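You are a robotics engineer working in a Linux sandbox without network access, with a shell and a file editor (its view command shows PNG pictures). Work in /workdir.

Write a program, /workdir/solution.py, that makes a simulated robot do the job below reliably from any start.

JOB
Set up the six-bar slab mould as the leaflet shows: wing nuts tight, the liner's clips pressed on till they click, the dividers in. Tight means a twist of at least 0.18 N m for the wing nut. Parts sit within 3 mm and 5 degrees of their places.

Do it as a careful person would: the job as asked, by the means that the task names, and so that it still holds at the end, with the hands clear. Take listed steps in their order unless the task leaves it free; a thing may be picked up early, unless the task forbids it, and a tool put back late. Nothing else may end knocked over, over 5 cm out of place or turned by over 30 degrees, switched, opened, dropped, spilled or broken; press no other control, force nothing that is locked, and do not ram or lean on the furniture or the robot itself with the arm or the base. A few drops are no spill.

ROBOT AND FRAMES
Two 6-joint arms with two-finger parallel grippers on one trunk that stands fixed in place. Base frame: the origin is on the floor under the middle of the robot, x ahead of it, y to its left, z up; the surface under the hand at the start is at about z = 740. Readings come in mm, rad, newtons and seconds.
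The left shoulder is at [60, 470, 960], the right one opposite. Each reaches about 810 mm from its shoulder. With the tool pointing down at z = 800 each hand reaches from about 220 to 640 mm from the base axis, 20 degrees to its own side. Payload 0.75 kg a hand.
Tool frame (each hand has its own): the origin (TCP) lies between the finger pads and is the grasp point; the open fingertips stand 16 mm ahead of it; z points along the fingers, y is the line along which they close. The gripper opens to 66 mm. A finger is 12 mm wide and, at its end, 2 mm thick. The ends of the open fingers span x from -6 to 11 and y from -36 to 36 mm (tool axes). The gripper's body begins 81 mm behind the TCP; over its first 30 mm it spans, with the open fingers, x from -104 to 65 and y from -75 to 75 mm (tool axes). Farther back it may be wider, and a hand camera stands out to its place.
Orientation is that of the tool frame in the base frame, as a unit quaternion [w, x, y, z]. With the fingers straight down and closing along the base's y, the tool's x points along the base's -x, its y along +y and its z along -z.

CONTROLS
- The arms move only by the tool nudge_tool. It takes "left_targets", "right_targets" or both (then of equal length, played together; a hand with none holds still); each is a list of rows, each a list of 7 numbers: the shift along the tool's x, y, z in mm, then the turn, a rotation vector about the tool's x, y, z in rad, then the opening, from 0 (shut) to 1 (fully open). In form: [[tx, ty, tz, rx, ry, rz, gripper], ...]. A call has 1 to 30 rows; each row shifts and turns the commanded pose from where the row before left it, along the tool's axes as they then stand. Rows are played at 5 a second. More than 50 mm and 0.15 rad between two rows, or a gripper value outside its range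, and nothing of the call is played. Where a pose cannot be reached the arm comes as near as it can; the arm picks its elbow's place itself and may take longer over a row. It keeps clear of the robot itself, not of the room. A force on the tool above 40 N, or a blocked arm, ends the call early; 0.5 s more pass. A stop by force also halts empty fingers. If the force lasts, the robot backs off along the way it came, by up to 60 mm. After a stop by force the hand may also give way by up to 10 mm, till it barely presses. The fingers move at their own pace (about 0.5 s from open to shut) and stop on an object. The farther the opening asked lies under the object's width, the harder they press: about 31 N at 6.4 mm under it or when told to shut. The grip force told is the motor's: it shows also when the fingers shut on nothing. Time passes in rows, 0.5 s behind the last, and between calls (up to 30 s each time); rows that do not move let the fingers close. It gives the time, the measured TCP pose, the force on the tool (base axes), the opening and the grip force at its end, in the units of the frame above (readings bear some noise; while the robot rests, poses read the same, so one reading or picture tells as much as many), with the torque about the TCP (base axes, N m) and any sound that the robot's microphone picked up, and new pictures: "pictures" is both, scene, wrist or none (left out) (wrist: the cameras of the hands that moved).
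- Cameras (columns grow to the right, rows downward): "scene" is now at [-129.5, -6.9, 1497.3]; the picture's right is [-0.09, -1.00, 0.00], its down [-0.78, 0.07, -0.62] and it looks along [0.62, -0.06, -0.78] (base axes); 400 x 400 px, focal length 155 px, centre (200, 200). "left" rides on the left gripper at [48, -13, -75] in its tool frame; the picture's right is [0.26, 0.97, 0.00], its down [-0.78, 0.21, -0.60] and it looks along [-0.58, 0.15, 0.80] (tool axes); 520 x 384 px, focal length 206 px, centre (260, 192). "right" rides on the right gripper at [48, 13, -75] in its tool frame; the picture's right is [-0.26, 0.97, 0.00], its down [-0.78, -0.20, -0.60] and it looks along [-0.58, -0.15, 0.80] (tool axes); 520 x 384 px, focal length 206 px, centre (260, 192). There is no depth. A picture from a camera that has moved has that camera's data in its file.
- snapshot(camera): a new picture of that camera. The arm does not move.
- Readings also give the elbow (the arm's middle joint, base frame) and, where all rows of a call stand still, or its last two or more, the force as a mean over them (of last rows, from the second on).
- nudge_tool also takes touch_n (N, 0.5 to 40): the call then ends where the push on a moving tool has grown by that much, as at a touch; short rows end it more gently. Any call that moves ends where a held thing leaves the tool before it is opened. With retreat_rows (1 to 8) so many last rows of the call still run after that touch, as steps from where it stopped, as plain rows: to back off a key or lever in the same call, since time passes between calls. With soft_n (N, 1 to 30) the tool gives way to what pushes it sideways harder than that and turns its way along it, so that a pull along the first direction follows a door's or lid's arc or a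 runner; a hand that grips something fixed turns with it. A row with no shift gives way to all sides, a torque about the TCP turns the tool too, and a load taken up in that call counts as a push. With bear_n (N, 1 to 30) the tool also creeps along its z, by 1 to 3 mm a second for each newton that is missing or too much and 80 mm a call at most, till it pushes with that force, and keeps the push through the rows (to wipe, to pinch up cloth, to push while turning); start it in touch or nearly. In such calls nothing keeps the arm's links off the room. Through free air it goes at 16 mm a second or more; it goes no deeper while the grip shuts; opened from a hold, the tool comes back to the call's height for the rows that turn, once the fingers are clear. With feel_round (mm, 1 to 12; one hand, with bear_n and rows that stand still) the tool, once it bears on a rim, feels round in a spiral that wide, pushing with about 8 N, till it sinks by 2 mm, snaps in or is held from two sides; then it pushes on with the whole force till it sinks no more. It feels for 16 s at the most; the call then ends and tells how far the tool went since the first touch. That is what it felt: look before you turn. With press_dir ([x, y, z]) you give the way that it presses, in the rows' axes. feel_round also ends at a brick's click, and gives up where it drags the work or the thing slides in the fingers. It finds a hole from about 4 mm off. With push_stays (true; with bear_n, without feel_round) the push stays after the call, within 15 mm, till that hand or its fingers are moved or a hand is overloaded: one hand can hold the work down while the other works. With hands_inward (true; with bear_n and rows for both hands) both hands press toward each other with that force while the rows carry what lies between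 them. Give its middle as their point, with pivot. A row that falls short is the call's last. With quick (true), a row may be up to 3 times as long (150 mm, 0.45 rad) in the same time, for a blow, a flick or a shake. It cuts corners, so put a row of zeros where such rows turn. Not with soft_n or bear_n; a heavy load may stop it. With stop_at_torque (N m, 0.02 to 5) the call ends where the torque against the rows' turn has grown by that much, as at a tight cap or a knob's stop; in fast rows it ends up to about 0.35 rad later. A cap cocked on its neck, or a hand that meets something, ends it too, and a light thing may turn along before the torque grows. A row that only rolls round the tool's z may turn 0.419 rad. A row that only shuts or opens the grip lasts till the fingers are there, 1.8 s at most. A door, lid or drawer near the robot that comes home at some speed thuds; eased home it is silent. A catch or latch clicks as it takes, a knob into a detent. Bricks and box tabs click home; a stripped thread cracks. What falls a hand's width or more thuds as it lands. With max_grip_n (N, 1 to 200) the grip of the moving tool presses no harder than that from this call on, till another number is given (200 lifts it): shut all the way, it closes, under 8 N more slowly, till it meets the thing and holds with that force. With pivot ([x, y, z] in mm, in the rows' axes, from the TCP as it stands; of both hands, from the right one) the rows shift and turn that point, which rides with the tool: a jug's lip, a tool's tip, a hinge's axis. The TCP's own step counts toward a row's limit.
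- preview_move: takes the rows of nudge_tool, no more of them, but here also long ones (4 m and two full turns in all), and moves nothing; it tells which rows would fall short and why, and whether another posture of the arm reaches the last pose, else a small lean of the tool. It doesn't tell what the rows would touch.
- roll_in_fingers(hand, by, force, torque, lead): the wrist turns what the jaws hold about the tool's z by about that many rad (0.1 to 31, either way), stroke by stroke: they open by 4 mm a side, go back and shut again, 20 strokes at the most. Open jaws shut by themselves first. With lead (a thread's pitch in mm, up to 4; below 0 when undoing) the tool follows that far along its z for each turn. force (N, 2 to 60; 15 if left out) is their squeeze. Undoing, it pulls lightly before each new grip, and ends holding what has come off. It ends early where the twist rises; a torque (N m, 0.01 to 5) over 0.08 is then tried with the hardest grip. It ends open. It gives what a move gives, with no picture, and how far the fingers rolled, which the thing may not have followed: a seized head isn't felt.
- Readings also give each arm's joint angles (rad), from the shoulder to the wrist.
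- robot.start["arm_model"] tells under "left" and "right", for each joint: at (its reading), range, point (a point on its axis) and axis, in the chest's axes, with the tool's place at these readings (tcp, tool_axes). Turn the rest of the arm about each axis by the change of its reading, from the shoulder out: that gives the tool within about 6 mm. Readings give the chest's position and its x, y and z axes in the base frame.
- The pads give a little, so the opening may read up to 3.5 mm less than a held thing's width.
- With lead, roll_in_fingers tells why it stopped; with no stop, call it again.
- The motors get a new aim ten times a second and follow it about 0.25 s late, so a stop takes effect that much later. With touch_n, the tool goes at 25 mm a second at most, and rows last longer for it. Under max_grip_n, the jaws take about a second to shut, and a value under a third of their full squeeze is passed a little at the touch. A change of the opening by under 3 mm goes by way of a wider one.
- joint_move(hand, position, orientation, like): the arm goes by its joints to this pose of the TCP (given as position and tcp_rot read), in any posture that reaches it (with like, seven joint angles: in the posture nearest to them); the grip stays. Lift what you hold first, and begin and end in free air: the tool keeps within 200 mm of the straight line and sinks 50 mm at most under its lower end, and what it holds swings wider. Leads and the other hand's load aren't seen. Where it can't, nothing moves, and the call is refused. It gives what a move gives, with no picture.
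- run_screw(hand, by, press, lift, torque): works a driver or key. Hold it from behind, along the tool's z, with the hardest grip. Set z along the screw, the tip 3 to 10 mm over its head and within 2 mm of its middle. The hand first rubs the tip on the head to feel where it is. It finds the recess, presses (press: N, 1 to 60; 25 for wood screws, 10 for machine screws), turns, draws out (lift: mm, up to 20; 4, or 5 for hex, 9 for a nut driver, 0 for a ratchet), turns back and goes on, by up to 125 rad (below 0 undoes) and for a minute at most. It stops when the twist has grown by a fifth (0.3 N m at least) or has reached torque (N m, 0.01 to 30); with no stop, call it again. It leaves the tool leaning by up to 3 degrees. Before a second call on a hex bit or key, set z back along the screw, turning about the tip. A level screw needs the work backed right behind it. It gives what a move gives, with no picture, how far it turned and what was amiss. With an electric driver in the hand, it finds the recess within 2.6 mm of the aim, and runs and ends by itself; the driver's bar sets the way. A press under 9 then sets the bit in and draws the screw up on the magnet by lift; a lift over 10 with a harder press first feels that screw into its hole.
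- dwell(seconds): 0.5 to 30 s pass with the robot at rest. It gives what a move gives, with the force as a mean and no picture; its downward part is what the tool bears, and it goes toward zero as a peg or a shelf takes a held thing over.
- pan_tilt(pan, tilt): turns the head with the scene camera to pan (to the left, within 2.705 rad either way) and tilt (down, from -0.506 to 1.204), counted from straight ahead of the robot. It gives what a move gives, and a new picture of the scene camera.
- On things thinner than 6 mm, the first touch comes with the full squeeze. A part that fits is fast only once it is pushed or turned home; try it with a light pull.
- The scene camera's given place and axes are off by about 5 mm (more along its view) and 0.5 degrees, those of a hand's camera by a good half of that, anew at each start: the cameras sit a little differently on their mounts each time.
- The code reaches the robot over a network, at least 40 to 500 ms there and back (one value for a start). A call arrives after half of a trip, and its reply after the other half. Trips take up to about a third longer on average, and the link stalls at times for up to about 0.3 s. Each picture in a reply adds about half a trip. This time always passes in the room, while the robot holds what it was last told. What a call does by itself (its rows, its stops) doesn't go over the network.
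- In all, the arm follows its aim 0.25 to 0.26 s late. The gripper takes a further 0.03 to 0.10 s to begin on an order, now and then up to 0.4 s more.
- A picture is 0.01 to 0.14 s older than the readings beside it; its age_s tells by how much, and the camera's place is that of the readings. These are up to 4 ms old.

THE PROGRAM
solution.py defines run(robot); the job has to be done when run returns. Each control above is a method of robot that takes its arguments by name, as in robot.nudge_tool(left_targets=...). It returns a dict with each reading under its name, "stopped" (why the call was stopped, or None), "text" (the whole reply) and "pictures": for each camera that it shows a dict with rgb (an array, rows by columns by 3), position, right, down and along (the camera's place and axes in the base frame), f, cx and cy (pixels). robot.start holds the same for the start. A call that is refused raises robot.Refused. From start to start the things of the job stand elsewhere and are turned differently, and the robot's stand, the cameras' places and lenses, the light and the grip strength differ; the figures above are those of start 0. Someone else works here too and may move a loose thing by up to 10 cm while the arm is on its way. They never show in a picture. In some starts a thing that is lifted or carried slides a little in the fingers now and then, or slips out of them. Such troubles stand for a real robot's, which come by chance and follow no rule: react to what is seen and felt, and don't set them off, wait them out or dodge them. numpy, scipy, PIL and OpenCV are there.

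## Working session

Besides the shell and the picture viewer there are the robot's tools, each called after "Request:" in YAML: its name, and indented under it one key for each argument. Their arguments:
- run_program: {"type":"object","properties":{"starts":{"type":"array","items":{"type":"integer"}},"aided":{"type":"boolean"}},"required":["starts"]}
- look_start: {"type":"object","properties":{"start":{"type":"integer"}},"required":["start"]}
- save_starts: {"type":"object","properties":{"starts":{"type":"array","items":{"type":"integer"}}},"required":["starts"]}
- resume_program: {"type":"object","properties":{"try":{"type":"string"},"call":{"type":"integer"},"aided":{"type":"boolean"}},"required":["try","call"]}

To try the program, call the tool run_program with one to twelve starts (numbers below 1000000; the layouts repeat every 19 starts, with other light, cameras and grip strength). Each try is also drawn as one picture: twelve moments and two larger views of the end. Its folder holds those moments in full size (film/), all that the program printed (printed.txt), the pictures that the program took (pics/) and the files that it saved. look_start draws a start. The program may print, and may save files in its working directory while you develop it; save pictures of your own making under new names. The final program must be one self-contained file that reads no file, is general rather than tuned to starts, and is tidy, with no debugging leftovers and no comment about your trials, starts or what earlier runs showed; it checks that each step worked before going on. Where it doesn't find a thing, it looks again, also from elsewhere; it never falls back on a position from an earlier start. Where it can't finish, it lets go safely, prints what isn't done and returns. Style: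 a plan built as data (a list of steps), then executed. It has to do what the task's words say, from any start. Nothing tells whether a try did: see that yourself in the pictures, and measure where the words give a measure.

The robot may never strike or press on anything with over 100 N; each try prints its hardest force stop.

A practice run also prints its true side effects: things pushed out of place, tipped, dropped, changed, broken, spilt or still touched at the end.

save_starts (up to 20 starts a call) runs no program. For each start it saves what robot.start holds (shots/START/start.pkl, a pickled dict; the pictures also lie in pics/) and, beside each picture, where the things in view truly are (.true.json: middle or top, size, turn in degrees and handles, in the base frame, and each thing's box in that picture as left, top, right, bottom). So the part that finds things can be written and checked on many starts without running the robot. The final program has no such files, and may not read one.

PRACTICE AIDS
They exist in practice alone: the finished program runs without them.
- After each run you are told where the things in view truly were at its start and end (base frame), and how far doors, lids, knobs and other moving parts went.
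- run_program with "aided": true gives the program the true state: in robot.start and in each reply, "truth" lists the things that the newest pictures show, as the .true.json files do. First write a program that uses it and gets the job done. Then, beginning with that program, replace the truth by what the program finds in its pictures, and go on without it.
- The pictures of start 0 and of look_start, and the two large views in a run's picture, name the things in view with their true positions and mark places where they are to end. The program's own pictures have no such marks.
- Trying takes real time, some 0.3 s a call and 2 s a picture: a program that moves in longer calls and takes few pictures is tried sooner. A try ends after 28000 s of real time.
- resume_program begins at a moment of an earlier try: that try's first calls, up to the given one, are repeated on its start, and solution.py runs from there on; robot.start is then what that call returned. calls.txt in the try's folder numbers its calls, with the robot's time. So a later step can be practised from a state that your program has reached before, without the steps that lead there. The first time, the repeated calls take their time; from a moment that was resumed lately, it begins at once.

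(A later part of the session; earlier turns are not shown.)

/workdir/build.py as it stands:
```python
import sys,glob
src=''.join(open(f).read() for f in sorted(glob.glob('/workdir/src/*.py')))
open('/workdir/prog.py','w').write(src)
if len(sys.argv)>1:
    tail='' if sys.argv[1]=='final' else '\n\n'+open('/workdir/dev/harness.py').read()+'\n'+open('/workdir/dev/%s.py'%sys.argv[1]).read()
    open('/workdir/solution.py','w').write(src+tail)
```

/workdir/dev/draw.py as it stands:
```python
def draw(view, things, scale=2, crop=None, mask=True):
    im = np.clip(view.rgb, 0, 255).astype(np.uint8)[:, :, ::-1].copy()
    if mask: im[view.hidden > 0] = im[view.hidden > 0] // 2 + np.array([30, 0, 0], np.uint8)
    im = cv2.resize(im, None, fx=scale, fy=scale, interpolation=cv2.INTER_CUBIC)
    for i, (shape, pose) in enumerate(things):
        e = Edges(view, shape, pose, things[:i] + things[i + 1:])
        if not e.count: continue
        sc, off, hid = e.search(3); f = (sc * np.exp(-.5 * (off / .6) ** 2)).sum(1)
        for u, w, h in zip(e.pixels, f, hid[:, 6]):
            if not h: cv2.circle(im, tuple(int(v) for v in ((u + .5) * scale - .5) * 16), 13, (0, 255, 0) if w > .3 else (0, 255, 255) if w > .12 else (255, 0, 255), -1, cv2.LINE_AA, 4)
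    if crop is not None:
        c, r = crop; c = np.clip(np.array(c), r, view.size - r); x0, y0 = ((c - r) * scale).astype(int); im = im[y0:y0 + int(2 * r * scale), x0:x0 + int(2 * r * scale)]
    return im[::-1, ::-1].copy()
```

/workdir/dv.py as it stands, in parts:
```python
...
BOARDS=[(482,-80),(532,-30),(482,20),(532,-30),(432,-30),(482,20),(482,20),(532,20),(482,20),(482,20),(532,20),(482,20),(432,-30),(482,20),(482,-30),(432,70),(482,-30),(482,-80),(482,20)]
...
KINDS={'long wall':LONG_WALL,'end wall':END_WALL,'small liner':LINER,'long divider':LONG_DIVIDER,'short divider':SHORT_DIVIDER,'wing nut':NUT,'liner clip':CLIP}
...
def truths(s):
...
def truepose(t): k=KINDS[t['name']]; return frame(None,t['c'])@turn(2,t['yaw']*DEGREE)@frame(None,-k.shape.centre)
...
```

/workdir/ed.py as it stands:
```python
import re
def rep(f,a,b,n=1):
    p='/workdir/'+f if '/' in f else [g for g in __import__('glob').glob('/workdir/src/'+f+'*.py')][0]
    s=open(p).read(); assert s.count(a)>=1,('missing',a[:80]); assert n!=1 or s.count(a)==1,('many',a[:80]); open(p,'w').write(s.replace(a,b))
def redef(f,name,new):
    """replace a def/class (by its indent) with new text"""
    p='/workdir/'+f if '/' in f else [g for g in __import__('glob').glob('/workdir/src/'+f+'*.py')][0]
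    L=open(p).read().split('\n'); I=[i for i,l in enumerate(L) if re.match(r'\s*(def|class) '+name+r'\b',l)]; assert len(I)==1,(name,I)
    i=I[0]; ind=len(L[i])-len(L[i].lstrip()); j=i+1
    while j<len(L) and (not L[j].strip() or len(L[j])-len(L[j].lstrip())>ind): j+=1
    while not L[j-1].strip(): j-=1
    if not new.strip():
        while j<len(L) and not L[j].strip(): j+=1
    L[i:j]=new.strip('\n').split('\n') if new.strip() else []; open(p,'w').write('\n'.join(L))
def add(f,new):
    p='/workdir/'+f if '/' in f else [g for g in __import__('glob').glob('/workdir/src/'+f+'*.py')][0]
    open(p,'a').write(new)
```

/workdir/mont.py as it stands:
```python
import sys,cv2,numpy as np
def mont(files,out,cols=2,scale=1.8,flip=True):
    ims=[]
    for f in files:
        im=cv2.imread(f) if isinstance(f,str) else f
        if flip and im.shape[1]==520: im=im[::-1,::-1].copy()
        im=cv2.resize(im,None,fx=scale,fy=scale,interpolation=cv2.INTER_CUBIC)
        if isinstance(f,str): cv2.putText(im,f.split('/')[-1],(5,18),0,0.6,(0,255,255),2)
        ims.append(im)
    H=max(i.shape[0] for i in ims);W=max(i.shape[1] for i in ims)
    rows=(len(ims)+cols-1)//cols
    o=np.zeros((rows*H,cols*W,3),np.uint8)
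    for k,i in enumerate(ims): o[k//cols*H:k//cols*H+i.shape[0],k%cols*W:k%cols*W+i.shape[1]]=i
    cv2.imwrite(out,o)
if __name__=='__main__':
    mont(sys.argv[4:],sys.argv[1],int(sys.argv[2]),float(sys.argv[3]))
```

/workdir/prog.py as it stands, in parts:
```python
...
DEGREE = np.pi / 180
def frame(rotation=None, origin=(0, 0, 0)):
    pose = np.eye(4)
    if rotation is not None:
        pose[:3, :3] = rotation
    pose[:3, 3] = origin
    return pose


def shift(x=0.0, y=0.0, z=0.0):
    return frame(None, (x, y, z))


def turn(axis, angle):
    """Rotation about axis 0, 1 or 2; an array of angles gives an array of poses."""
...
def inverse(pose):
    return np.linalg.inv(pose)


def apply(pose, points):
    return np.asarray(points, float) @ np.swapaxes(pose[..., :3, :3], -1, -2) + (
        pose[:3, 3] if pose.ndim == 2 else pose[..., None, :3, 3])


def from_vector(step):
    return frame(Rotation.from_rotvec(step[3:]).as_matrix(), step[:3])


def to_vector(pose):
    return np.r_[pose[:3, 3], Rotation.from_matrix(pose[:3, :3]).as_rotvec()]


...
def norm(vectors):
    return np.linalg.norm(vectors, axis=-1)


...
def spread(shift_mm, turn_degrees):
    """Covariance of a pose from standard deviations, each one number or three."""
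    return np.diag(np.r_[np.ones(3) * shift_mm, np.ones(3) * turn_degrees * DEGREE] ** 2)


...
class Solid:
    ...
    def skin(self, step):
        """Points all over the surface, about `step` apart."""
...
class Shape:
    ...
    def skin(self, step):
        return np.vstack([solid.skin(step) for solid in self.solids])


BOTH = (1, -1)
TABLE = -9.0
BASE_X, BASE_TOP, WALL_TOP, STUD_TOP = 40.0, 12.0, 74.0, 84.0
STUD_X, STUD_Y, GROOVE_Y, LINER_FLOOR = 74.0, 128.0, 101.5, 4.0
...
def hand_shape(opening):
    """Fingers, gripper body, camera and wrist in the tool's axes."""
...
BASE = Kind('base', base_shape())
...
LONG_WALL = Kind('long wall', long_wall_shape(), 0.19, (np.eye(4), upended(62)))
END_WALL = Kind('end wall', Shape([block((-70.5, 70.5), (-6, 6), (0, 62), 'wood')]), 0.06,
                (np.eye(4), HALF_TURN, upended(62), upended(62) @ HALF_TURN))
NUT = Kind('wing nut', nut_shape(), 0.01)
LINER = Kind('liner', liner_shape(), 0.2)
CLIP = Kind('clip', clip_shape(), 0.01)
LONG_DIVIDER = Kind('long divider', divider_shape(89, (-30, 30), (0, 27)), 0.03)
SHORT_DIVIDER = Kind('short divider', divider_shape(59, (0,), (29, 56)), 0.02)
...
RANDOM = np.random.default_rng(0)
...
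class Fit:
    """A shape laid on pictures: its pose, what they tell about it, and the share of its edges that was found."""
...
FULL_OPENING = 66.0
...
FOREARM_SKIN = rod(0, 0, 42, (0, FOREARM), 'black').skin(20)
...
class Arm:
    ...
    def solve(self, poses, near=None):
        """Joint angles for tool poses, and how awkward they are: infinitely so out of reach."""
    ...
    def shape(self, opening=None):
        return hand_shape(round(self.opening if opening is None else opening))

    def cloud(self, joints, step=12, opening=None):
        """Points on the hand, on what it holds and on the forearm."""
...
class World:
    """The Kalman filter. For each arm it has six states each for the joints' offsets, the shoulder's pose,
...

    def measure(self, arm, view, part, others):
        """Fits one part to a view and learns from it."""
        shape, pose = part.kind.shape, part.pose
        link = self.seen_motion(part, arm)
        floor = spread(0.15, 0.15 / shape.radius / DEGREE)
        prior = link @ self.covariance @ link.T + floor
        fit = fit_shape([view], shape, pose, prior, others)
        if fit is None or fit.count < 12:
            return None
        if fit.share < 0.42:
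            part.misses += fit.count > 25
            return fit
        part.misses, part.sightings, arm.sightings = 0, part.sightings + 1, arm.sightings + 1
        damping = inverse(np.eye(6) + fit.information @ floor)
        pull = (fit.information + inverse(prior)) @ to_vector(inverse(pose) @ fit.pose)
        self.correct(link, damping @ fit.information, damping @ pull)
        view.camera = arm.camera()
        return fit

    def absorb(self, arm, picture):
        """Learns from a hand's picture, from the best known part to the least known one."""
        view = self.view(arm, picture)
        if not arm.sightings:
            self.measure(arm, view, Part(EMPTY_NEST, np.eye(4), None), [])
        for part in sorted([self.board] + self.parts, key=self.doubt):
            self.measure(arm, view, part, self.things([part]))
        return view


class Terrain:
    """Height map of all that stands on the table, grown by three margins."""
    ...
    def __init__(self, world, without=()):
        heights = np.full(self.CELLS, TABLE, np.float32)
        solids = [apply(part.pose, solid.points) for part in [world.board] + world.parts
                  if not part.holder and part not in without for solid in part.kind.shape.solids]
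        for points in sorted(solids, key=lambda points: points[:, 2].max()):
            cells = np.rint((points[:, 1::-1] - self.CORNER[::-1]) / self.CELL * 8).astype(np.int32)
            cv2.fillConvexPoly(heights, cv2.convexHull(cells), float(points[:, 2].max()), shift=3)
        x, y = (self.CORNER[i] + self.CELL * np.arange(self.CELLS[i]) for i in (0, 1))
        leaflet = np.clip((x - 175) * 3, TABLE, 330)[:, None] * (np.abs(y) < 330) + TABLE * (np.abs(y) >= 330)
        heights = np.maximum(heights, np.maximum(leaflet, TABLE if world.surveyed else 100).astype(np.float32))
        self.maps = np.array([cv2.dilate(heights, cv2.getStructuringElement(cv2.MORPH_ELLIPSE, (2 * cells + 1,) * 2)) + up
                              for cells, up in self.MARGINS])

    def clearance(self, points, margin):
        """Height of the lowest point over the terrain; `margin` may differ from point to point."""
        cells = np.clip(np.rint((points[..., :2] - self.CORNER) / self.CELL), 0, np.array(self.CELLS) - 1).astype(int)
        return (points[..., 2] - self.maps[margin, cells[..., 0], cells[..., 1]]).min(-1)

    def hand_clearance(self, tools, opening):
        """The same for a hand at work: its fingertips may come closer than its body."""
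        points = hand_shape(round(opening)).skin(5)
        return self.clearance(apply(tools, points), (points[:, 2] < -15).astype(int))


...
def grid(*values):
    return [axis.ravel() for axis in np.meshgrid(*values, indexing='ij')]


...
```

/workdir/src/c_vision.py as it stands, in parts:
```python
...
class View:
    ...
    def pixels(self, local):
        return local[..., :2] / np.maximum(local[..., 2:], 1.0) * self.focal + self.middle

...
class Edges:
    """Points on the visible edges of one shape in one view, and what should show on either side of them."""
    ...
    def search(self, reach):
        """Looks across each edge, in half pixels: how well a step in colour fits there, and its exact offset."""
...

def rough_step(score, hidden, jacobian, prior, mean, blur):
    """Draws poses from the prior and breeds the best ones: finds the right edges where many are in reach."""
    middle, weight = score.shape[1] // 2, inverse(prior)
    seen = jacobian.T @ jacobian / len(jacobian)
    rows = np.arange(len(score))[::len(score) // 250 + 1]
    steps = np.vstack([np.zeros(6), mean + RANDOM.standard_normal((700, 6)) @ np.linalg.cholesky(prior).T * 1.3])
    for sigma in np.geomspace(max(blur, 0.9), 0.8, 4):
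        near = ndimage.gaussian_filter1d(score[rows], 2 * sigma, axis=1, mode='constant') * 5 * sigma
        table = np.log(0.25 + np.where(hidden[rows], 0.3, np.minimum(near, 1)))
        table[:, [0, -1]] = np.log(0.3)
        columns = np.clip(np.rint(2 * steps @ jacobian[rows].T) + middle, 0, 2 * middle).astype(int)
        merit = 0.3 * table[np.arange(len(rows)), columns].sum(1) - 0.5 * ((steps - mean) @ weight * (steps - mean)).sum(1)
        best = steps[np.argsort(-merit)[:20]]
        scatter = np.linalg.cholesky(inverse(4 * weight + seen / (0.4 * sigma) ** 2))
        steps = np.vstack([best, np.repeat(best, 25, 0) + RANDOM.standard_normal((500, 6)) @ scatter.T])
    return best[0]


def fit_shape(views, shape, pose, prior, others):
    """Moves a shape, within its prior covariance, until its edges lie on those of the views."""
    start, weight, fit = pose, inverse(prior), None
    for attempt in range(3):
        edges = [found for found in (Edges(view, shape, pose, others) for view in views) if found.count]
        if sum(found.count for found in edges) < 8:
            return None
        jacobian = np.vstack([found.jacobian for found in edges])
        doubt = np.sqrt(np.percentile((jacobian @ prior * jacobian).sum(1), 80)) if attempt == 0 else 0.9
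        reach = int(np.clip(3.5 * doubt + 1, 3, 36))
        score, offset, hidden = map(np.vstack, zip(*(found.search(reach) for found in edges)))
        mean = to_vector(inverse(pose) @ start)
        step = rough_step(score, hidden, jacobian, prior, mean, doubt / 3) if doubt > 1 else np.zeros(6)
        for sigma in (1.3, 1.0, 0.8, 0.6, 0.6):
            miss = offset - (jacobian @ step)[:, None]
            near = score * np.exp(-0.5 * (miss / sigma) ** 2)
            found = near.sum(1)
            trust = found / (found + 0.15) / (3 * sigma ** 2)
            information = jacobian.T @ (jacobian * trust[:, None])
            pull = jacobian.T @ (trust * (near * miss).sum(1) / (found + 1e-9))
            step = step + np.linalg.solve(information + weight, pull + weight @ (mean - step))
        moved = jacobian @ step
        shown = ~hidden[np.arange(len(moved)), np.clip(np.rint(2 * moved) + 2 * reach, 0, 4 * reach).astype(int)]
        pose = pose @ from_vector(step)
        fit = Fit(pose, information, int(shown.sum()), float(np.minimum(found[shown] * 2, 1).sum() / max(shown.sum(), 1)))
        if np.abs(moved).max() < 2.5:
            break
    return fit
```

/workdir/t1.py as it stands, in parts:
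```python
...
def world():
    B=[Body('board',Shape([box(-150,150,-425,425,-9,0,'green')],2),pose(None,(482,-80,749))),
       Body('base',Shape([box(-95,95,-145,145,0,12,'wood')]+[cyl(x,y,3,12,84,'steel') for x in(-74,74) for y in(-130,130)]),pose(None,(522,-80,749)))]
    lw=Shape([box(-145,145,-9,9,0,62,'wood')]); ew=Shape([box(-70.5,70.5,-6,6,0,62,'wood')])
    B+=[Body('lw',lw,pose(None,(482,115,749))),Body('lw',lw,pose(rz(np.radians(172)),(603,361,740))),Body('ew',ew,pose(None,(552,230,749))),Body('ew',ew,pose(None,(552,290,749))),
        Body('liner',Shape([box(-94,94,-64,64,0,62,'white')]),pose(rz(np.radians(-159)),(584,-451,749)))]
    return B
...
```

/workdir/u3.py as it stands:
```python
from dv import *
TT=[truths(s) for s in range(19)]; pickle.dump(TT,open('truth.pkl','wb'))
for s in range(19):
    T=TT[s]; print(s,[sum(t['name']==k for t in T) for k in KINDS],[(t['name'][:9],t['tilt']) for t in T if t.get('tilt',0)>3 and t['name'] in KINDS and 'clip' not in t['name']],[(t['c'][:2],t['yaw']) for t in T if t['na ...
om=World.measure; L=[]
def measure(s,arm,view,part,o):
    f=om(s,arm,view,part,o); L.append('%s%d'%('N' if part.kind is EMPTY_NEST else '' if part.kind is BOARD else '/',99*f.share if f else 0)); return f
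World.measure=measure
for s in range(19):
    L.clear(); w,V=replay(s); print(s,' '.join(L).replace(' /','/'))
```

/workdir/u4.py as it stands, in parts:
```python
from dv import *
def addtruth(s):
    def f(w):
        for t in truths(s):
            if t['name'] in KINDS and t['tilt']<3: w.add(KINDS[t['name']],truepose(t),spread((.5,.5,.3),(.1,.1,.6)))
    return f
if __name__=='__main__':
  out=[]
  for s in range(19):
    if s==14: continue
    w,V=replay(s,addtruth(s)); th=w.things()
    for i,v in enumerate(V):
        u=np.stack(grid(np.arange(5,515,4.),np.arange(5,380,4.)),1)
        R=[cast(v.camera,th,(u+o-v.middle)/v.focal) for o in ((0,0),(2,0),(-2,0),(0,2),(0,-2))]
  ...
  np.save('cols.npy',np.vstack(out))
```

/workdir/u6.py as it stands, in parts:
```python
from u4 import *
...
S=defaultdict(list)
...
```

```bash
cd /workdir; python3 - <<'EOF'
from ed import *
redef('c_','rough_step','''
def rough_step(score, hidden, jacobian, prior, mean, doubt):
    """Draws poses and breeds the best ones: finds the right edges where many lie within `doubt` pixels."""
    middle, weight = score.shape[1] // 2, inverse(prior)
    seen = jacobian.T @ jacobian / len(jacobian)
    rows = np.arange(len(score))[::len(score) // 250 + 1]
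    steps, brood, width = np.zeros((1, 6)), 700, doubt
    for sigma in np.geomspace(max(doubt / 3, 0.9), 0.8, 4):
        scatter = np.linalg.cholesky(inverse(weight * doubt / width / 1.5 + seen / (2 * width) ** 2))
        steps = np.vstack([steps, np.repeat(steps, brood, 0) + RANDOM.standard_normal((len(steps) * brood, 6)) @ scatter.T])
        near = ndimage.gaussian_filter1d(score[rows], 2 * sigma, axis=1, mode='constant') * 5 * sigma
        table = np.log(0.25 + np.where(hidden[rows], 0.3, np.minimum(near, 1)))
        table[:, [0, -1]] = np.log(0.3)
        columns = np.clip(np.rint(2 * steps @ jacobian[rows].T) + middle, 0, 2 * middle).astype(int)
        merit = 0.3 * table[np.arange(len(rows)), columns].sum(1) - 0.5 * ((steps - mean) @ weight * (steps - mean)).sum(1)
        steps, brood, width = steps[np.argsort(-merit)[:20]], 25, 0.15 * sigma
    return steps[0]
''')
redef('c_','fit_shape','''
def fit_shape(views, shape, believed, prior, others, start=None):
    """Moves a shape, within the prior covariance of its believed pose, until its edges lie on those of the views."""
    pose, weight, fit, doubt = believed if start is None else start, inverse(prior), None, None
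    for _ in range(4):
        edges = [found for found in (Edges(view, shape, pose, others) for view in views) if found.count]
        if sum(found.count for found in edges) < 8:
            return None
        jacobian = np.vstack([found.jacobian for found in edges])
        doubt = doubt or np.sqrt(np.percentile((jacobian @ prior * jacobian).sum(1), 80))
        reach = int(np.clip(3.5 * doubt + 1, 3, 36))
        score, offset, hidden = map(np.vstack, zip(*(found.search(reach) for found in edges)))
        mean = to_vector(inverse(pose) @ believed)
        step = rough_step(score, hidden, jacobian, prior, mean, doubt) if doubt > 1 else np.zeros(6)
        for sigma in (1.3, 1.0, 0.8, 0.6, 0.6):
            miss = offset - (jacobian @ step)[:, None]
            near = score * np.exp(-0.5 * (miss / sigma) ** 2)
            found = near.sum(1)
            trust = found / (found + 0.15) / (3 * sigma ** 2)
            information = jacobian.T @ (jacobian * trust[:, None])
            pull = jacobian.T @ (trust * (near * miss).sum(1) / (found + 1e-9))
            step = step + np.linalg.solve(information + weight, pull + weight @ (mean - step))
        moved = jacobian @ step
        shown = ~hidden[np.arange(len(moved)), np.clip(np.rint(2 * moved) + 2 * reach, 0, 4 * reach).astype(int)]
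        pose = pose @ from_vector(step)
        fit = Fit(pose, information, int(shown.sum()), float(np.minimum(found[shown] * 2, 1).sum() / max(shown.sum(), 1)))
        doubt = min(0.35 * np.abs(moved).max(), 0.6 * doubt)
        if np.abs(moved).max() < 2.5:
            break
    return fit


def best_fit(views, shape, believed, prior, others, tries):
    """The best of several fits that begin at different poses."""
    starts = [None] + [believed @ from_vector(step) for step in RANDOM.multivariate_normal(np.zeros(6), prior, tries - 1)]
    fits = [fit_shape(views, shape, believed, prior, others, start) for start in starts]
    return max(filter(None, fits), key=lambda fit: fit.share * fit.count / (fit.count + 15), default=None)
''')
rep('e_',"def measure(self, arm, view, part, others):","def measure(self, arm, view, part, others, tries=1):")
rep('e_',"fit = fit_shape([view], shape, pose, prior, others)","fit = best_fit([view], shape, pose, prior, others, tries)")
rep('e_',"np.eye(4), None), [])","np.eye(4), None), [], tries=6)")
rep('e_',"if fit.share < 0.42:","if fit.share < 0.5:")
rep('./u3.py',"def measure(s,arm,view,part,o):\n    f=om(s,arm,view,part,o)","def measure(s,arm,view,part,*a,**k):\n    f=om(s,arm,view,part,*a,**k)")
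rep('./u3.py',"print(s,' '.join(L).replace(' /','/'))","print(s,' '.join(L).replace(' /','/')[:27],' '.join(L[21:]).replace(' /','/')[:27],*[np.r_[to_vector(a.base)[:3]-[60-BOARDS[s][0],470*a.side-BOARDS[s][1],211]] for a in w.arms],to_vector(w.parts[0].pose)[:2])")
EOF
python3 build.py; python3 u6.py | head -36 | awk '{print $1,$2,$3,$(NF-4),$(NF-2),$NF}' | paste - - - ; python3 u3.py | tail -19
```

```text
wood^ wood 1 0.95 0.16 0.29	blue^ blue 1 0.87 0.19 0.17	green^ blue 1 0.88 -0.08 0.29
table^ room 1 0.96 -0.05 0.26	green^ table^ 1 0.91 -0.12 0.32	blue^ green^ 1 0.92 0.08 0.19
wood^ green^ 1 0.84 0.13 0.22	white^ white 1 0.96 0.09 0.38	base^ steel 1 0.92 0.16 0.42
base^ base 1 0.89 -0.20 0.27	green^ wood 1 0.83 0.12 0.28	base^ batten^ 0 0.92 -0.04 0.47
base^ batten^ 1 0.79 0.26 0.40	batten^ green^ 1 0.95 -0.11 0.32	wood wood 1 0.78 -0.03 0.39
wood^ table^ 1 0.93 0.11 0.25	black black 0 0.77 0.03 0.47	blue blue 1 0.65 0.01 0.33
base^ green^ 1 0.93 0.51 0.29	black^ black 1 0.75 -0.50 0.60	table^ steel 1 0.91 -0.04 0.42
green^ batten 1 0.91 -0.15 0.32	table^ wood 1 0.95 0.03 0.27	blue^ table^ 1 0.97 0.13 0.19
batten^ green^ 0 0.83 -0.11 0.46	blue^ green^ 0 0.84 0.05 0.40	batten^ batten 1 0.91 -0.08 0.25
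green^ table^ 0 0.86 0.00 0.34	batten^ blue^ 1 0.99 -0.08 0.22	white^ white^ 1 0.46 -0.08 0.40
steel^ steel 1 0.93 -0.01 0.41	green^ base 1 0.73 0.16 0.37	table^ black 1 0.81 0.03 0.37
white white 1 0.83 -0.03 0.47	green^ black 1 0.74 -0.02 0.45	green^ steel 1 0.90 -0.06 0.36
0 N67 58/84 67/87 69/96 74/84 N64 62/80 71/92 64/67 66/69 [-2.78  0.44 -0.02] [-2.03 -0.56 -0.68] [40.18  0.2 ]
1 N89 88/92 80/84 70/96 77/88 N67 64/80 77/95 81/69 73/64 [-1.03  3.66  2.97] [2.21 1.06 1.56] [40.3  0.2]
2 N79 79/82 62/87 62/73 68/68 N71 68/89 51/90 78/62 59/63 [3.47 0.52 0.77] [-3.23  2.68 -0.12] [40.05  0.44]
3 N81 75/87 73/90 69/74 70/68 N69 67/84 69/94 83/68 69/61 [0.21 1.89 0.94] [-6.66  0.97  0.07] [40.13  0.18]
4 N79 76/87 54/91 81/68 63/65 N69 64/91 59/91 66/90 65/64 [ 3.15 -3.41  1.96] [-0.82 -1.59 -0.24] [40.26  0.31]
5 N81 78/93 63/89 68/79 89/57 N71 68/91 57/91 85/59 63/75 [-0.59  2.97  0.75] [-5.69  1.08  0.45] [40.16  0.46]
6 N80 76/88 68/91 69/78 82/74 N71 68/92 60/93 88/73 64/72 [-9.88 -0.88 -0.83] [-1.4   0.8  -0.19] [40.11  0.18]
7 N81 81/87 79/98 80/84 87/70 N71 67/83 76/91 80/80 57/70 [ 7.4  -0.98  2.52] [-1.77  3.42  2.16] [40.15  0.36]
8 N67 69/73 47/67 78/64 78/60 N61 57/70 60/72 71/62 54/69 [-1.02 -1.12  0.62] [-12.52  -0.75   1.63] [40.23  0.15]
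9 N78 74/90 56/90 71/79 79/74 N69 65/94 63/79 74/50 60/70 [ 4.52 -1.92  0.39] [-6.93  3.21 -0.72] [40.17  0.39]
10 N67 67/72 58/85 76/62 79/67 N62 62/72 69/93 86/87 56/74 [-1.75  2.08 -0.12] [-0.33  0.2   1.51] [40.23  0.48]
11 N78 75/90 54/87 66/83 77/71 N68 63/91 77/75 70/72 57/71 [1.11 1.65 1.36] [-8.55  2.12  1.21] [39.98  0.36]
12 N79 77/88 52/91 74/58 65/65 N70 67/92 61/91 72/75 72/81 [-0.89 -0.1   0.54] [-10.88  -0.4   -0.7 ] [40.13  0.17]
13 N73 72/80 52/84 71/78 69/71 N60 61/63 46/80 76/56 58/72 [-1.57  0.79  0.94] [ 3.39 -0.48  1.08] [40.13  0.32]
14 N81 78/92 53/90 79/67 73/73 N73 68/94 56/91 79/76 72/73 [ 4.63  3.28 -0.08] [-3.2   1.23 -0.05] [40.04  0.05]
15 N81 78/89 68/90 75/77 91/54 N71 67/87 57/86 85/80 64/76 [1.48 3.39 0.13] [-1.26  1.88  1.48] [40.22 -0.13]
16 N72 69/80 72/81 73/68 72/74 N70 66/93 56/92 77/73 69/59 [-3.2  -0.76 -0.47] [-7.02  4.84  0.15] [40.13  0.36]
17 N72 63/91 77/90 72/95 78/87 N71 64/92 50/90 78/68 68/81 [8.7  1.23 0.5 ] [-3.25  1.88 -0.1 ] [40.04  0.  ]
18 N64 67/55 47/80 56/64 69/64 N70 63/89 56/90 81/57 58/69 [-0.09  1.32  1.11] [-4.79  3.04 -0.36] [40.11  0.48]
```

```bash
cd /workdir/src; cat > h_plan.py <<'EOF'


# ---------------------------------------------------------------- choosing grasps

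@dataclass
class Grasp:
    pose: np.ndarray  # of the tool, in the part's axes
    width: float
    cost: float

    @property
    def opening(self):
        return min(self.width + 14, FULL_OPENING)


def pinches(tip, yaw, width, leans, cost=0.0):
    """Grasps from above with the fingertips at `tip`; the jaws close along y turned by yaw, and lean about it."""
    return [Grasp(shift(*tip) @ turn(2, yaw + flip) @ turn(1, np.pi + lean * DEGREE) @ shift(z=-16), width,
                  cost + (lean / 40) ** 2) for lean in leans for flip in (0, np.pi)]


def plate_grasps(places, height, width, cost_per_mm):
    return [grasp for x in places for grasp in pinches((x, 0, height), 0, width, range(-60, 61, 15), abs(x) * cost_per_mm)]


def list_grasps(kind):
    if kind is LONG_WALL:
        across = [Grasp(shift(x, -4 * s, 31) @ turn(0, s * np.pi / 2) @ turn(1, slant * DEGREE) @ turn(2, flip) @ shift(z=-16),
                        62, 2 + abs(x) / 15 + (slant / 40) ** 2)
                  for x, s, slant, flip in product((-30, 0, 30), BOTH, (-30, -15, 0, 15, 30), (0, np.pi))]
        return plate_grasps((-60, -30, 0, 30, 60), 40, 18, 1 / 25) + across
    if kind is END_WALL:
        return plate_grasps((-30, -15, 0, 15, 30), 42, 12, 1 / 40)
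    if kind is LONG_DIVIDER:
        return plate_grasps((-55, -12, 0, 12, 55), 38, 3, 1 / 50)
    if kind is SHORT_DIVIDER:
        return plate_grasps((-35, -20, 20, 35), 38, 3, 1 / 50)
    if kind is LINER:
        leans = range(-45, 46, 15)
        sides = [pinches((x, s * 62, 43), 0, 4, leans, abs(x) / 20) for x in (-25, 0, 25) for s in BOTH]
        ends = [pinches((s * 92, y, 43), np.pi / 2, 4, leans, 2) for y in (-16, 16) for s in BOTH]
        return sum(sides + ends, [])
    if kind is CLIP:
        return (pinches((0, 0, 21), np.pi / 2, 32, (-66, -60, -54, -48, -40, -30, -15, 0, 15, 30))
                + pinches((0, 0, 20), 0, 28, (-45, -30, -15, 0, 15, 30), 0.5))
    return pinches((0, 0, 3), 0, 12.6, (-40, -30, -20, -10, 0, 10, 20, 30))


@lru_cache(maxsize=None)
def grasps_of(kind):
    """The grasps of a kind of part in which only the fingers touch it."""
    def touches(grasp):
        body = np.vstack([solid.skin(12) for solid in hand_shape(0).solids[6:]])
        depth = apply(grasp.pose, body) @ np.swapaxes(kind.shape.planes[..., :3], 1, 2) + kind.shape.planes[:, None, :, 3]
        return depth.max(2).min() < 4
    return [grasp for grasp in list_grasps(kind) if not touches(grasp)]


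@dataclass
class Seat:
    """Where a part is to go: it comes down from `entry` above a goal, and may be let go up to `early` above it."""
    goals: list
    entry: float = 0.0
    early: float = 0.0


@dataclass
class Move:
    """An arm with a grasp on a part that is at a pose; the part may be let go `early` mm above it."""
    arm: Arm
    grasp: Grasp
    pose: np.ndarray
    cost: float
    early: float = 0.0

    @property
    def tool(self):
        return self.pose @ self.grasp.pose


BACK_OFF = shift(z=-45)


def cheapest(moves, count=1):
    return sorted(moves, key=lambda move: move.cost)[:count]


class Planner:
    """Finds how a part gets to its seat: directly, by setting it down for a new grasp, or from hand to hand."""

    def __init__(self, world, part, shunned=()):
        self.world, self.part, self.shunned = world, part, shunned
        self.terrain, self.grasps = Terrain(world, [part]), grasps_of(part.kind)

    def reach(self, arm, tools, lift):
        """The cost of working at tool poses, which includes backing off from them and lifting."""
        joints, cost = arm.solve(tools)
        for near in (tools @ BACK_OFF, shift(z=lift) @ tools):
            there, more = arm.solve(near, joints)
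            cost = cost + 0.3 * more + np.where(np.abs(there - joints).max(-1) < 0.8, 0, np.inf)
        return cost

    def room(self, tool, opening):
        return self.terrain.hand_clearance(np.array([tool @ shift(z=-back) for back in (0, 15, 45)]), opening).min() > 0

    def candidates(self, arm, grasps, poses, lift):
        """Moves that are within reach, the cheapest first; obstacles are not yet regarded."""
        tools = np.array(poses)[:, None] @ np.array([grasp.pose for grasp in grasps])
        cost = self.reach(arm, tools, lift) + [grasp.cost + 3 * self.shunned.count(id(grasp)) for grasp in grasps]
        order = np.argsort(cost, axis=None)[:np.isfinite(cost).sum()]
        return [Move(arm, grasps[j], poses[i], cost[i, j]) for i, j in zip(*np.unravel_index(order, cost.shape))]

    def picks(self):
        return [move for arm in self.world.arms for move in self.candidates(arm, self.grasps, [self.part.pose], 40)
                if self.room(move.tool, move.grasp.opening)]

    def placings(self, seat, arms, grasps):
        found = []
        for arm in arms:
            for move in self.candidates(arm, grasps, seat.goals, seat.entry + 8):
                opening = min(move.grasp.width + 8, FULL_OPENING)
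                for early in np.linspace(0, seat.early, int(seat.early / 5) + 1):
                    if self.terrain.hand_clearance(shift(z=early) @ move.tool, opening) > 0:
                        if self.room(shift(z=early) @ move.tool, opening):
                            move.early, move.cost = early, move.cost + early / 25
                            found.append(move)
                        break
        return found

    def free_spots(self):
        """Poses on the board in which the part would stand free."""
        shape = self.part.kind.shape
        xs, ys = (np.arange(shape.low[i] - 3, shape.high[i] + 5, 4) for i in (0, 1))
        foot = np.column_stack(grid(xs, ys, [10.5]))
        poses = np.array([shift(x, y) @ turn(2, yaw * DEGREE) for x, y, yaw in zip(*grid(
            (-128, -100), np.arange(-210, 400, 35), np.arange(0, 360, 30)))])
        points = apply(poses, foot)
        return list(poses[(self.terrain.clearance(points, 2) > 0) & (points[..., 0].min(1) > -152)])

    def by_table(self, takes, placings):
        """The best (cost, take, setting down, placing) with a new grasp on the board in between."""
        spots, best = self.free_spots(), []
        if not spots:
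            return None
        legs = []
        for ends in (takes, placings):
            legs.append(np.array([self.reach(end.arm, np.array(spots) @ end.grasp.pose, 40) + end.cost for end in ends]))
        for spot in np.argsort(legs[0].min(0) + legs[1].min(0))[:60]:
            chosen = [next(((leg[i, spot], ends[i]) for i in np.argsort(leg[:, spot]) if np.isfinite(leg[i, spot])
                            and self.room(spots[spot] @ ends[i].grasp.pose, ends[i].grasp.opening)), None)
                      for leg, ends in zip(legs, (takes, placings))]
            if all(chosen):
                (first, take), (second, placing) = chosen
                best.append((first + second + 4, take, Move(take.arm, take.grasp, spots[spot], 0), placing))
                if len(best) > 5:
                    break
        return min(best, key=lambda way: way[0], default=None)

    def by_air(self, takes, placings):
        """The best (cost, take, passing on, placing) with the other hand taking over in the air."""
        middle = np.mean([arm.base[:3, 3] for arm in self.world.arms], 0)
        poses = np.array([shift(middle[0] + x, middle[1] + y, z) @ turn(2, yaw * DEGREE) @ turn(0, tilt * DEGREE)
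                          for x, y, z, yaw, tilt in zip(*grid((300, 380), (-100, 0, 100), (135,), np.arange(0, 360, 30), (-30, 0, 30)))])
        costs = [np.array([self.reach(end.arm, poses @ end.grasp.pose, 10) + end.cost for end in ends])
                 for ends in (takes, placings)]
        total = costs[0][:, None] + costs[1] + 3 * (1 - poses[:, 2, 2])
        for i, j in product(range(len(takes)), range(len(placings))):
            if takes[i].arm is placings[j].arm or not self.side_by_side(takes[i].grasp, placings[j].grasp):
                total[i, j] = np.inf
        for flat in np.argsort(total, axis=None)[:min(300, np.isfinite(total).sum())]:
            i, j, k = np.unravel_index(flat, total.shape)
            clouds = [end.arm.cloud(end.arm.solve(poses[k] @ end.grasp.pose)[0]) for end in (takes[i], placings[j])]
            forearm = -len(FOREARM_SKIN)
            if min(self.terrain.clearance(cloud, 2) for cloud in clouds) > 5 and all(
                    cKDTree(a).query(b[forearm:])[0].min() > 50 for a, b in (clouds, clouds[::-1])):
                return total[i, j, k] + 6, takes[i], Move(placings[j].arm, placings[j].grasp, poses[k], 0), placings[j]
        return None

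    @staticmethod
    def side_by_side(first, second):
        """Whether two hands can hold a part with these grasps at once."""
        between = inverse(first.pose) @ second.pose
        if norm(between[:3, 3]) < 25:
            return False
        points = hand_shape(round(second.opening)).skin(10)
        points = np.vstack([apply(between @ shift(z=-back), points) for back in (0, 40)])
        return np.isinf(hand_tree(round(first.opening)).query(points, distance_upper_bound=12)[0]).all()

    def way(self, seat):
        """(cost, take, stop on the way or None, placing); `take` is the present grasp if the part is in a hand."""
        part, placings = self.part, self.placings(seat, self.world.arms, self.grasps)
        if part.holder:
            takes = [Move(part.holder, Grasp(inverse(part.place), part.holder.opening, 0), part.pose, 0)]
            direct = [(takes[0], move) for move in self.placings(seat, [part.holder], [takes[0].grasp])]
        else:
            takes = self.picks()
            direct = [(take, move) for take, move in product(takes, placings) if take.arm is move.arm and take.grasp is move.grasp]
        ways = [(take.cost + move.cost, take, None, move) for take, move in direct]
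        if takes and placings and min((way[0] for way in ways), default=np.inf) > cheapest(placings)[0].cost + 7:
            takes, placings = cheapest(takes, 24), cheapest(placings, 24)
            if part.kind in (END_WALL, LINER, NUT, CLIP):
                ways.append(self.by_table(takes, placings))
            if part.kind not in (NUT, CLIP):
                ways.append(self.by_air(takes, placings))
        return min(filter(None, ways), key=lambda way: way[0], default=None)


@lru_cache(maxsize=None)
def hand_tree(opening):
    return cKDTree(hand_shape(opening).skin(5))
EOF
cat > j_job.py <<'EOF'


# ---------------------------------------------------------------- the job

@dataclass
class Step:
    """A part and its place on the base: x, y, z and turn; see Seat for `entry` and `early`."""
    name: str
    kind: Kind
    place: tuple
    entry: float
    early: float = 0.0


FAR, NEAR, LEFT, RIGHT = 1, -1, 1, -1
CLIP_X, CLIP_Y, DIVIDER_FOOT = 71.5, 62.0, BASE_TOP + LINER_FLOOR
PLAN = [
    Step('far long wall', LONG_WALL, (FAR * STUD_X, 0, BASE_TOP, 90), entry=72, early=50),
    Step('near long wall', LONG_WALL, (NEAR * STUD_X, 0, BASE_TOP, -90), entry=72, early=50),
    Step('right end wall', END_WALL, (0, RIGHT * GROOVE_Y, BASE_TOP, 0), entry=62, early=30),
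    Step('left end wall', END_WALL, (0, LEFT * GROOVE_Y, BASE_TOP, 0), entry=62, early=30),
    Step('near left wing nut', NUT, (NEAR * STUD_X, LEFT * STUD_Y, WALL_TOP, None), entry=10),
    Step('near right wing nut', NUT, (NEAR * STUD_X, RIGHT * STUD_Y, WALL_TOP, None), entry=10),
    Step('far left wing nut', NUT, (FAR * STUD_X, LEFT * STUD_Y, WALL_TOP, None), entry=10),
    Step('far right wing nut', NUT, (FAR * STUD_X, RIGHT * STUD_Y, WALL_TOP, None), entry=10),
    Step('liner', LINER, (0, 0, BASE_TOP, 90), entry=62, early=35),
    Step('far left clip', CLIP, (FAR * CLIP_X, LEFT * CLIP_Y, WALL_TOP - 18, 90), entry=18),
    Step('far right clip', CLIP, (FAR * CLIP_X, RIGHT * CLIP_Y, WALL_TOP - 18, 90), entry=18),
    Step('near left clip', CLIP, (NEAR * CLIP_X, LEFT * CLIP_Y, WALL_TOP - 18, 90), entry=18),
    Step('near right clip', CLIP, (NEAR * CLIP_X, RIGHT * CLIP_Y, WALL_TOP - 18, 90), entry=18),
    Step('long divider', LONG_DIVIDER, (0, 0, DIVIDER_FOOT, 90), entry=58, early=20),
    Step('left short divider', SHORT_DIVIDER, (0, LEFT * 30, DIVIDER_FOOT, 0), entry=58, early=15),
    Step('right short divider', SHORT_DIVIDER, (0, RIGHT * 30, DIVIDER_FOOT, 0), entry=58, early=15),
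]


def seat_of(step, base):
    *origin, yaw = step.place
    place = base.pose @ shift(*origin)
    if yaw is None:
        return Seat([place @ turn(2, angle * DEGREE) for angle in range(0, 360, 15)], step.entry, step.early)
    return Seat([place @ turn(2, yaw * DEGREE) @ twin for twin in step.kind.twins], step.entry, step.early)
EOF
cd ..; python3 - <<'EOF'
from ed import *
rep('e_',"""        leaflet = np.clip((x - 175) * 3, TABLE, 330)[:, None] * (np.abs(y) < 330) + TABLE * (np.abs(y) >= 330)
""","""        leaflet = np.clip((x[:, None] - 180) * 2.2 - 3 * np.maximum(np.abs(y - 10) - 235, 0), TABLE, 270)
""")
EOF
python3 build.py; cat > u7.py <<'EOF'
from dv import *
def desc(m):
    T=m.tool; q,c=m.arm.solve(T); return '%s w%d x%+d ln%d c%.1f'%(m.arm.name[0],m.grasp.width,m.grasp.pose[0,3]+16*m.grasp.pose[0,2],np.degrees(np.arccos(-T[2,2]))*np.sign(T[2,0]+1e-6),c)
for s in eval(sys.argv[1]):
    d=pickle.load(open(f'shots/{s}/start.pkl','rb')); w=World(d,shift(*BOARDS[s],749)); w.surveyed=True; base=w.add(BASE,shift(BASE_X),spread(1,1))
    for t in truths(s):
        if t['name'] in KINDS:
            T=truepose(t)
            if t['name']=='long wall' and t['tilt']>80: T=frame(None,t['c'])@turn(2,t['yaw']*DEGREE)@turn(0,np.pi/2)@shift(z=-31)
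            elif t['tilt']>3: T[2,3]=0
            w.add(KINDS[t['name']],T,spread(1,1))
    print('== layout',s,BOARDS[s])
    for st in PLAN:
        t0=time.time(); seat=seat_of(st,base); c=[(Planner(w,p).way(seat),p) for p in w.parts if p.kind is st.kind and p.goal is None]; ok=[x for x in c if x[0]]
        if not ok: print('  ',st.name,'NO WAY'); p=c[0][1]; p.goal=p.place=seat.goals[0]; continue
        (cost,take,stop,pl),p=min(ok,key=lambda x:x[0][0]); p.goal=p.place=pl.pose
        if len(sys.argv)<3 or cost>float(sys.argv[2]): print('  %-19s %4.1f'%(st.name,cost),desc(take),'|',stop and (stop.pose[:3,3].round(),desc(stop)),'|',desc(pl),'early',round(pl.early),'%d/%d %.1fs'%(len(ok),len(c),time.time()-t0))
EOF
python3 u7.py "(1,5,17)"
```

```text
== layout 1 (532, -30)
   far long wall NO WAY
  near long wall       3.1 l w18 x+0 ln29 c0.1 | None | l w18 x+0 ln29 c1.2 early 0 1/1 0.2s
  right end wall       4.6 l w12 x+0 ln-15 c0.0 | (array([-100.,   35.,    0.]), 'l w12 x+0 ln-15 c0.1') | r w12 x+0 ln-15 c0.1 early 0 2/2 1.5s
  left end wall        1.5 l w12 x+0 ln-29 c0.1 | None | l w12 x+0 ln-29 c0.1 early 0 1/1 0.1s
  near left wing nut   0.2 l w12 x+0 ln-10 c0.0 | None | l w12 x+0 ln-10 c0.0 early 0 4/4 0.8s
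  near right wing nut  1.4 r w12 x+0 ln-29 c0.2 | None | r w12 x+0 ln-29 c0.1 early 0 3/3 0.8s
  far left wing nut    2.7 l w12 x+0 ln-29 c0.1 | None | l w12 x+0 ln-29 c1.1 early 0 2/2 0.1s
  far right wing nut   4.8 l w12 x+0 ln0 c0.0 | (array([-128.,  105.,    0.]), 'l w12 x+0 ln0 c0.0') | r w12 x+0 ln-29 c0.0 early 0 1/1 0.1s
  liner                6.3 r w4 x-92 ln-29 c0.1 | None | r w4 x-92 ln-29 c0.1 early 25 1/1 1.2s
   far left clip NO WAY
   far right clip NO WAY
  near left clip       4.0 r w28 x+0 ln-45 c0.1 | None | r w28 x+0 ln-45 c0.2 early 0 2/2 0.2s
  near right clip      0.4 r w32 x+0 ln14 c0.0 | None | r w32 x+0 ln14 c0.0 early 0 1/1 0.0s
  long divider         4.3 r w3 x-11 ln-45 c0.1 | None | r w3 x-11 ln-45 c0.8 early 0 1/1 0.8s
   left short divider NO WAY
  right short divider  2.3 r w3 x-20 ln29 c0.0 | None | r w3 x-20 ln29 c0.1 early 5 1/1 0.1s
== layout 5 (482, 20)
   far long wall NO WAY
  near long wall       0.4 l w18 x+0 ln-15 c0.0 | None | l w18 x+0 ln-15 c0.0 early 0 1/1 0.2s
  right end wall       4.3 l w12 x+0 ln0 c0.0 | (array([-128.,    0.,    0.]), 'l w12 x+0 ln0 c0.0') | r w12 x+0 ln14 c0.1 early 0 2/2 1.0s
  left end wall        0.3 l w12 x+0 ln-15 c0.0 | None | l w12 x+0 ln-15 c0.0 early 0 1/1 0.1s
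  near left wing nut   0.0 l w12 x+0 ln0 c0.0 | None | l w12 x+0 ln0 c0.0 early 0 4/4 1.0s
  near right wing nut  3.1 l w12 x+0 ln-29 c0.1 | None | l w12 x+0 ln-29 c1.3 early 0 3/3 0.7s
  far left wing nut    0.7 l w12 x+0 ln-20 c0.1 | None | l w12 x+0 ln-20 c0.0 early 0 2/2 0.2s
  far right wing nut   4.6 l w12 x+0 ln0 c0.0 | (array([-128.,   35.,    0.]), 'l w12 x+0 ln0 c0.0') | r w12 x+0 ln-20 c0.2 early 0 1/1 0.1s
  liner                2.5 r w4 x+0 ln-29 c0.2 | None | r w4 x+0 ln-29 c0.1 early 25 1/1 0.2s
  far left clip        1.6 l w32 x+0 ln29 c0.0 | None | l w32 x+0 ln29 c0.3 early 0 4/4 0.2s
   far right clip NO WAY
  near left clip       0.0 l w32 x+0 ln0 c0.0 | None | l w32 x+0 ln0 c0.0 early 0 2/2 0.1s
  near right clip      0.3 r w32 x+0 ln14 c0.0 | None | r w32 x+0 ln14 c0.0 early 0 1/1 0.1s
  long divider         3.3 r w3 x+0 ln44 c0.2 | None | r w3 x+0 ln44 c0.3 early 0 1/1 0.1s
  left short divider   8.9 r w3 x-35 ln14 c0.0 | (array([-122., -120.,  135.]), 'l w3 x+35 ln29 c0.0') | l w3 x+35 ln29 c0.1 early 15 2/2 1.1s
  right short divider  2.4 r w3 x-20 ln29 c0.0 | None | r w3 x-20 ln29 c0.1 early 5 1/1 0.1s
== layout 17 (482, -80)
  far long wall       10.5 l w18 x+0 ln14 c0.1 | (array([-42., 180., 135.]), 'r w18 x-60 ln44 c0.1') | r w18 x-60 ln44 c0.3 early 0 2/2 0.8s
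  near long wall       3.2 l w18 x+0 ln-29 c0.1 | None | l w18 x+0 ln-29 c1.2 early 0 1/1 0.2s
  right end wall       4.3 l w12 x+0 ln0 c0.0 | (array([-100.,  105.,    0.]), 'l w12 x+0 ln0 c0.0') | r w12 x+0 ln-15 c0.0 early 0 2/2 1.0s
  left end wall        1.6 l w12 x+0 ln29 c0.1 | None | l w12 x+0 ln29 c0.2 early 0 1/1 0.2s
  near left wing nut   0.2 l w12 x+0 ln9 c0.0 | None | l w12 x+0 ln9 c0.0 early 0 3/4 0.8s
  near right wing nut  4.3 l w12 x+0 ln-10 c0.0 | (array([-100.,   70.,    0.]), 'l w12 x+0 ln-10 c0.1') | r w12 x+0 ln0 c0.0 early 0 2/3 0.8s
  far left wing nut    2.2 l w12 x+0 ln29 c0.0 | None | l w12 x+0 ln29 c0.7 early 0 1/2 0.1s
   far right wing nut NO WAY
  liner                0.9 r w4 x+0 ln0 c0.0 | None | r w4 x+0 ln0 c0.0 early 20 1/1 0.3s
   far left clip NO WAY
  far right clip       1.3 r w32 x+0 ln-29 c0.1 | None | r w32 x+0 ln-29 c0.0 early 0 3/3 0.1s
  near left clip       1.4 r w28 x+0 ln14 c0.0 | None | r w28 x+0 ln14 c0.0 early 0 2/2 0.1s
  near right clip      1.0 r w28 x+0 ln0 c0.0 | None | r w28 x+0 ln0 c0.0 early 0 1/1 0.1s
  long divider         0.6 r w3 x+0 ln-15 c0.0 | None | r w3 x+0 ln-15 c0.1 early 0 1/1 0.1s
  left short divider   1.4 r w3 x-20 ln14 c0.0 | None | r w3 x-20 ln14 c0.1 early 0 2/2 0.2s
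  right short divider  1.1 r w3 x-20 ln14 c0.0 | None | r w3 x-20 ln14 c0.0 early 0 1/1 0.1s
```

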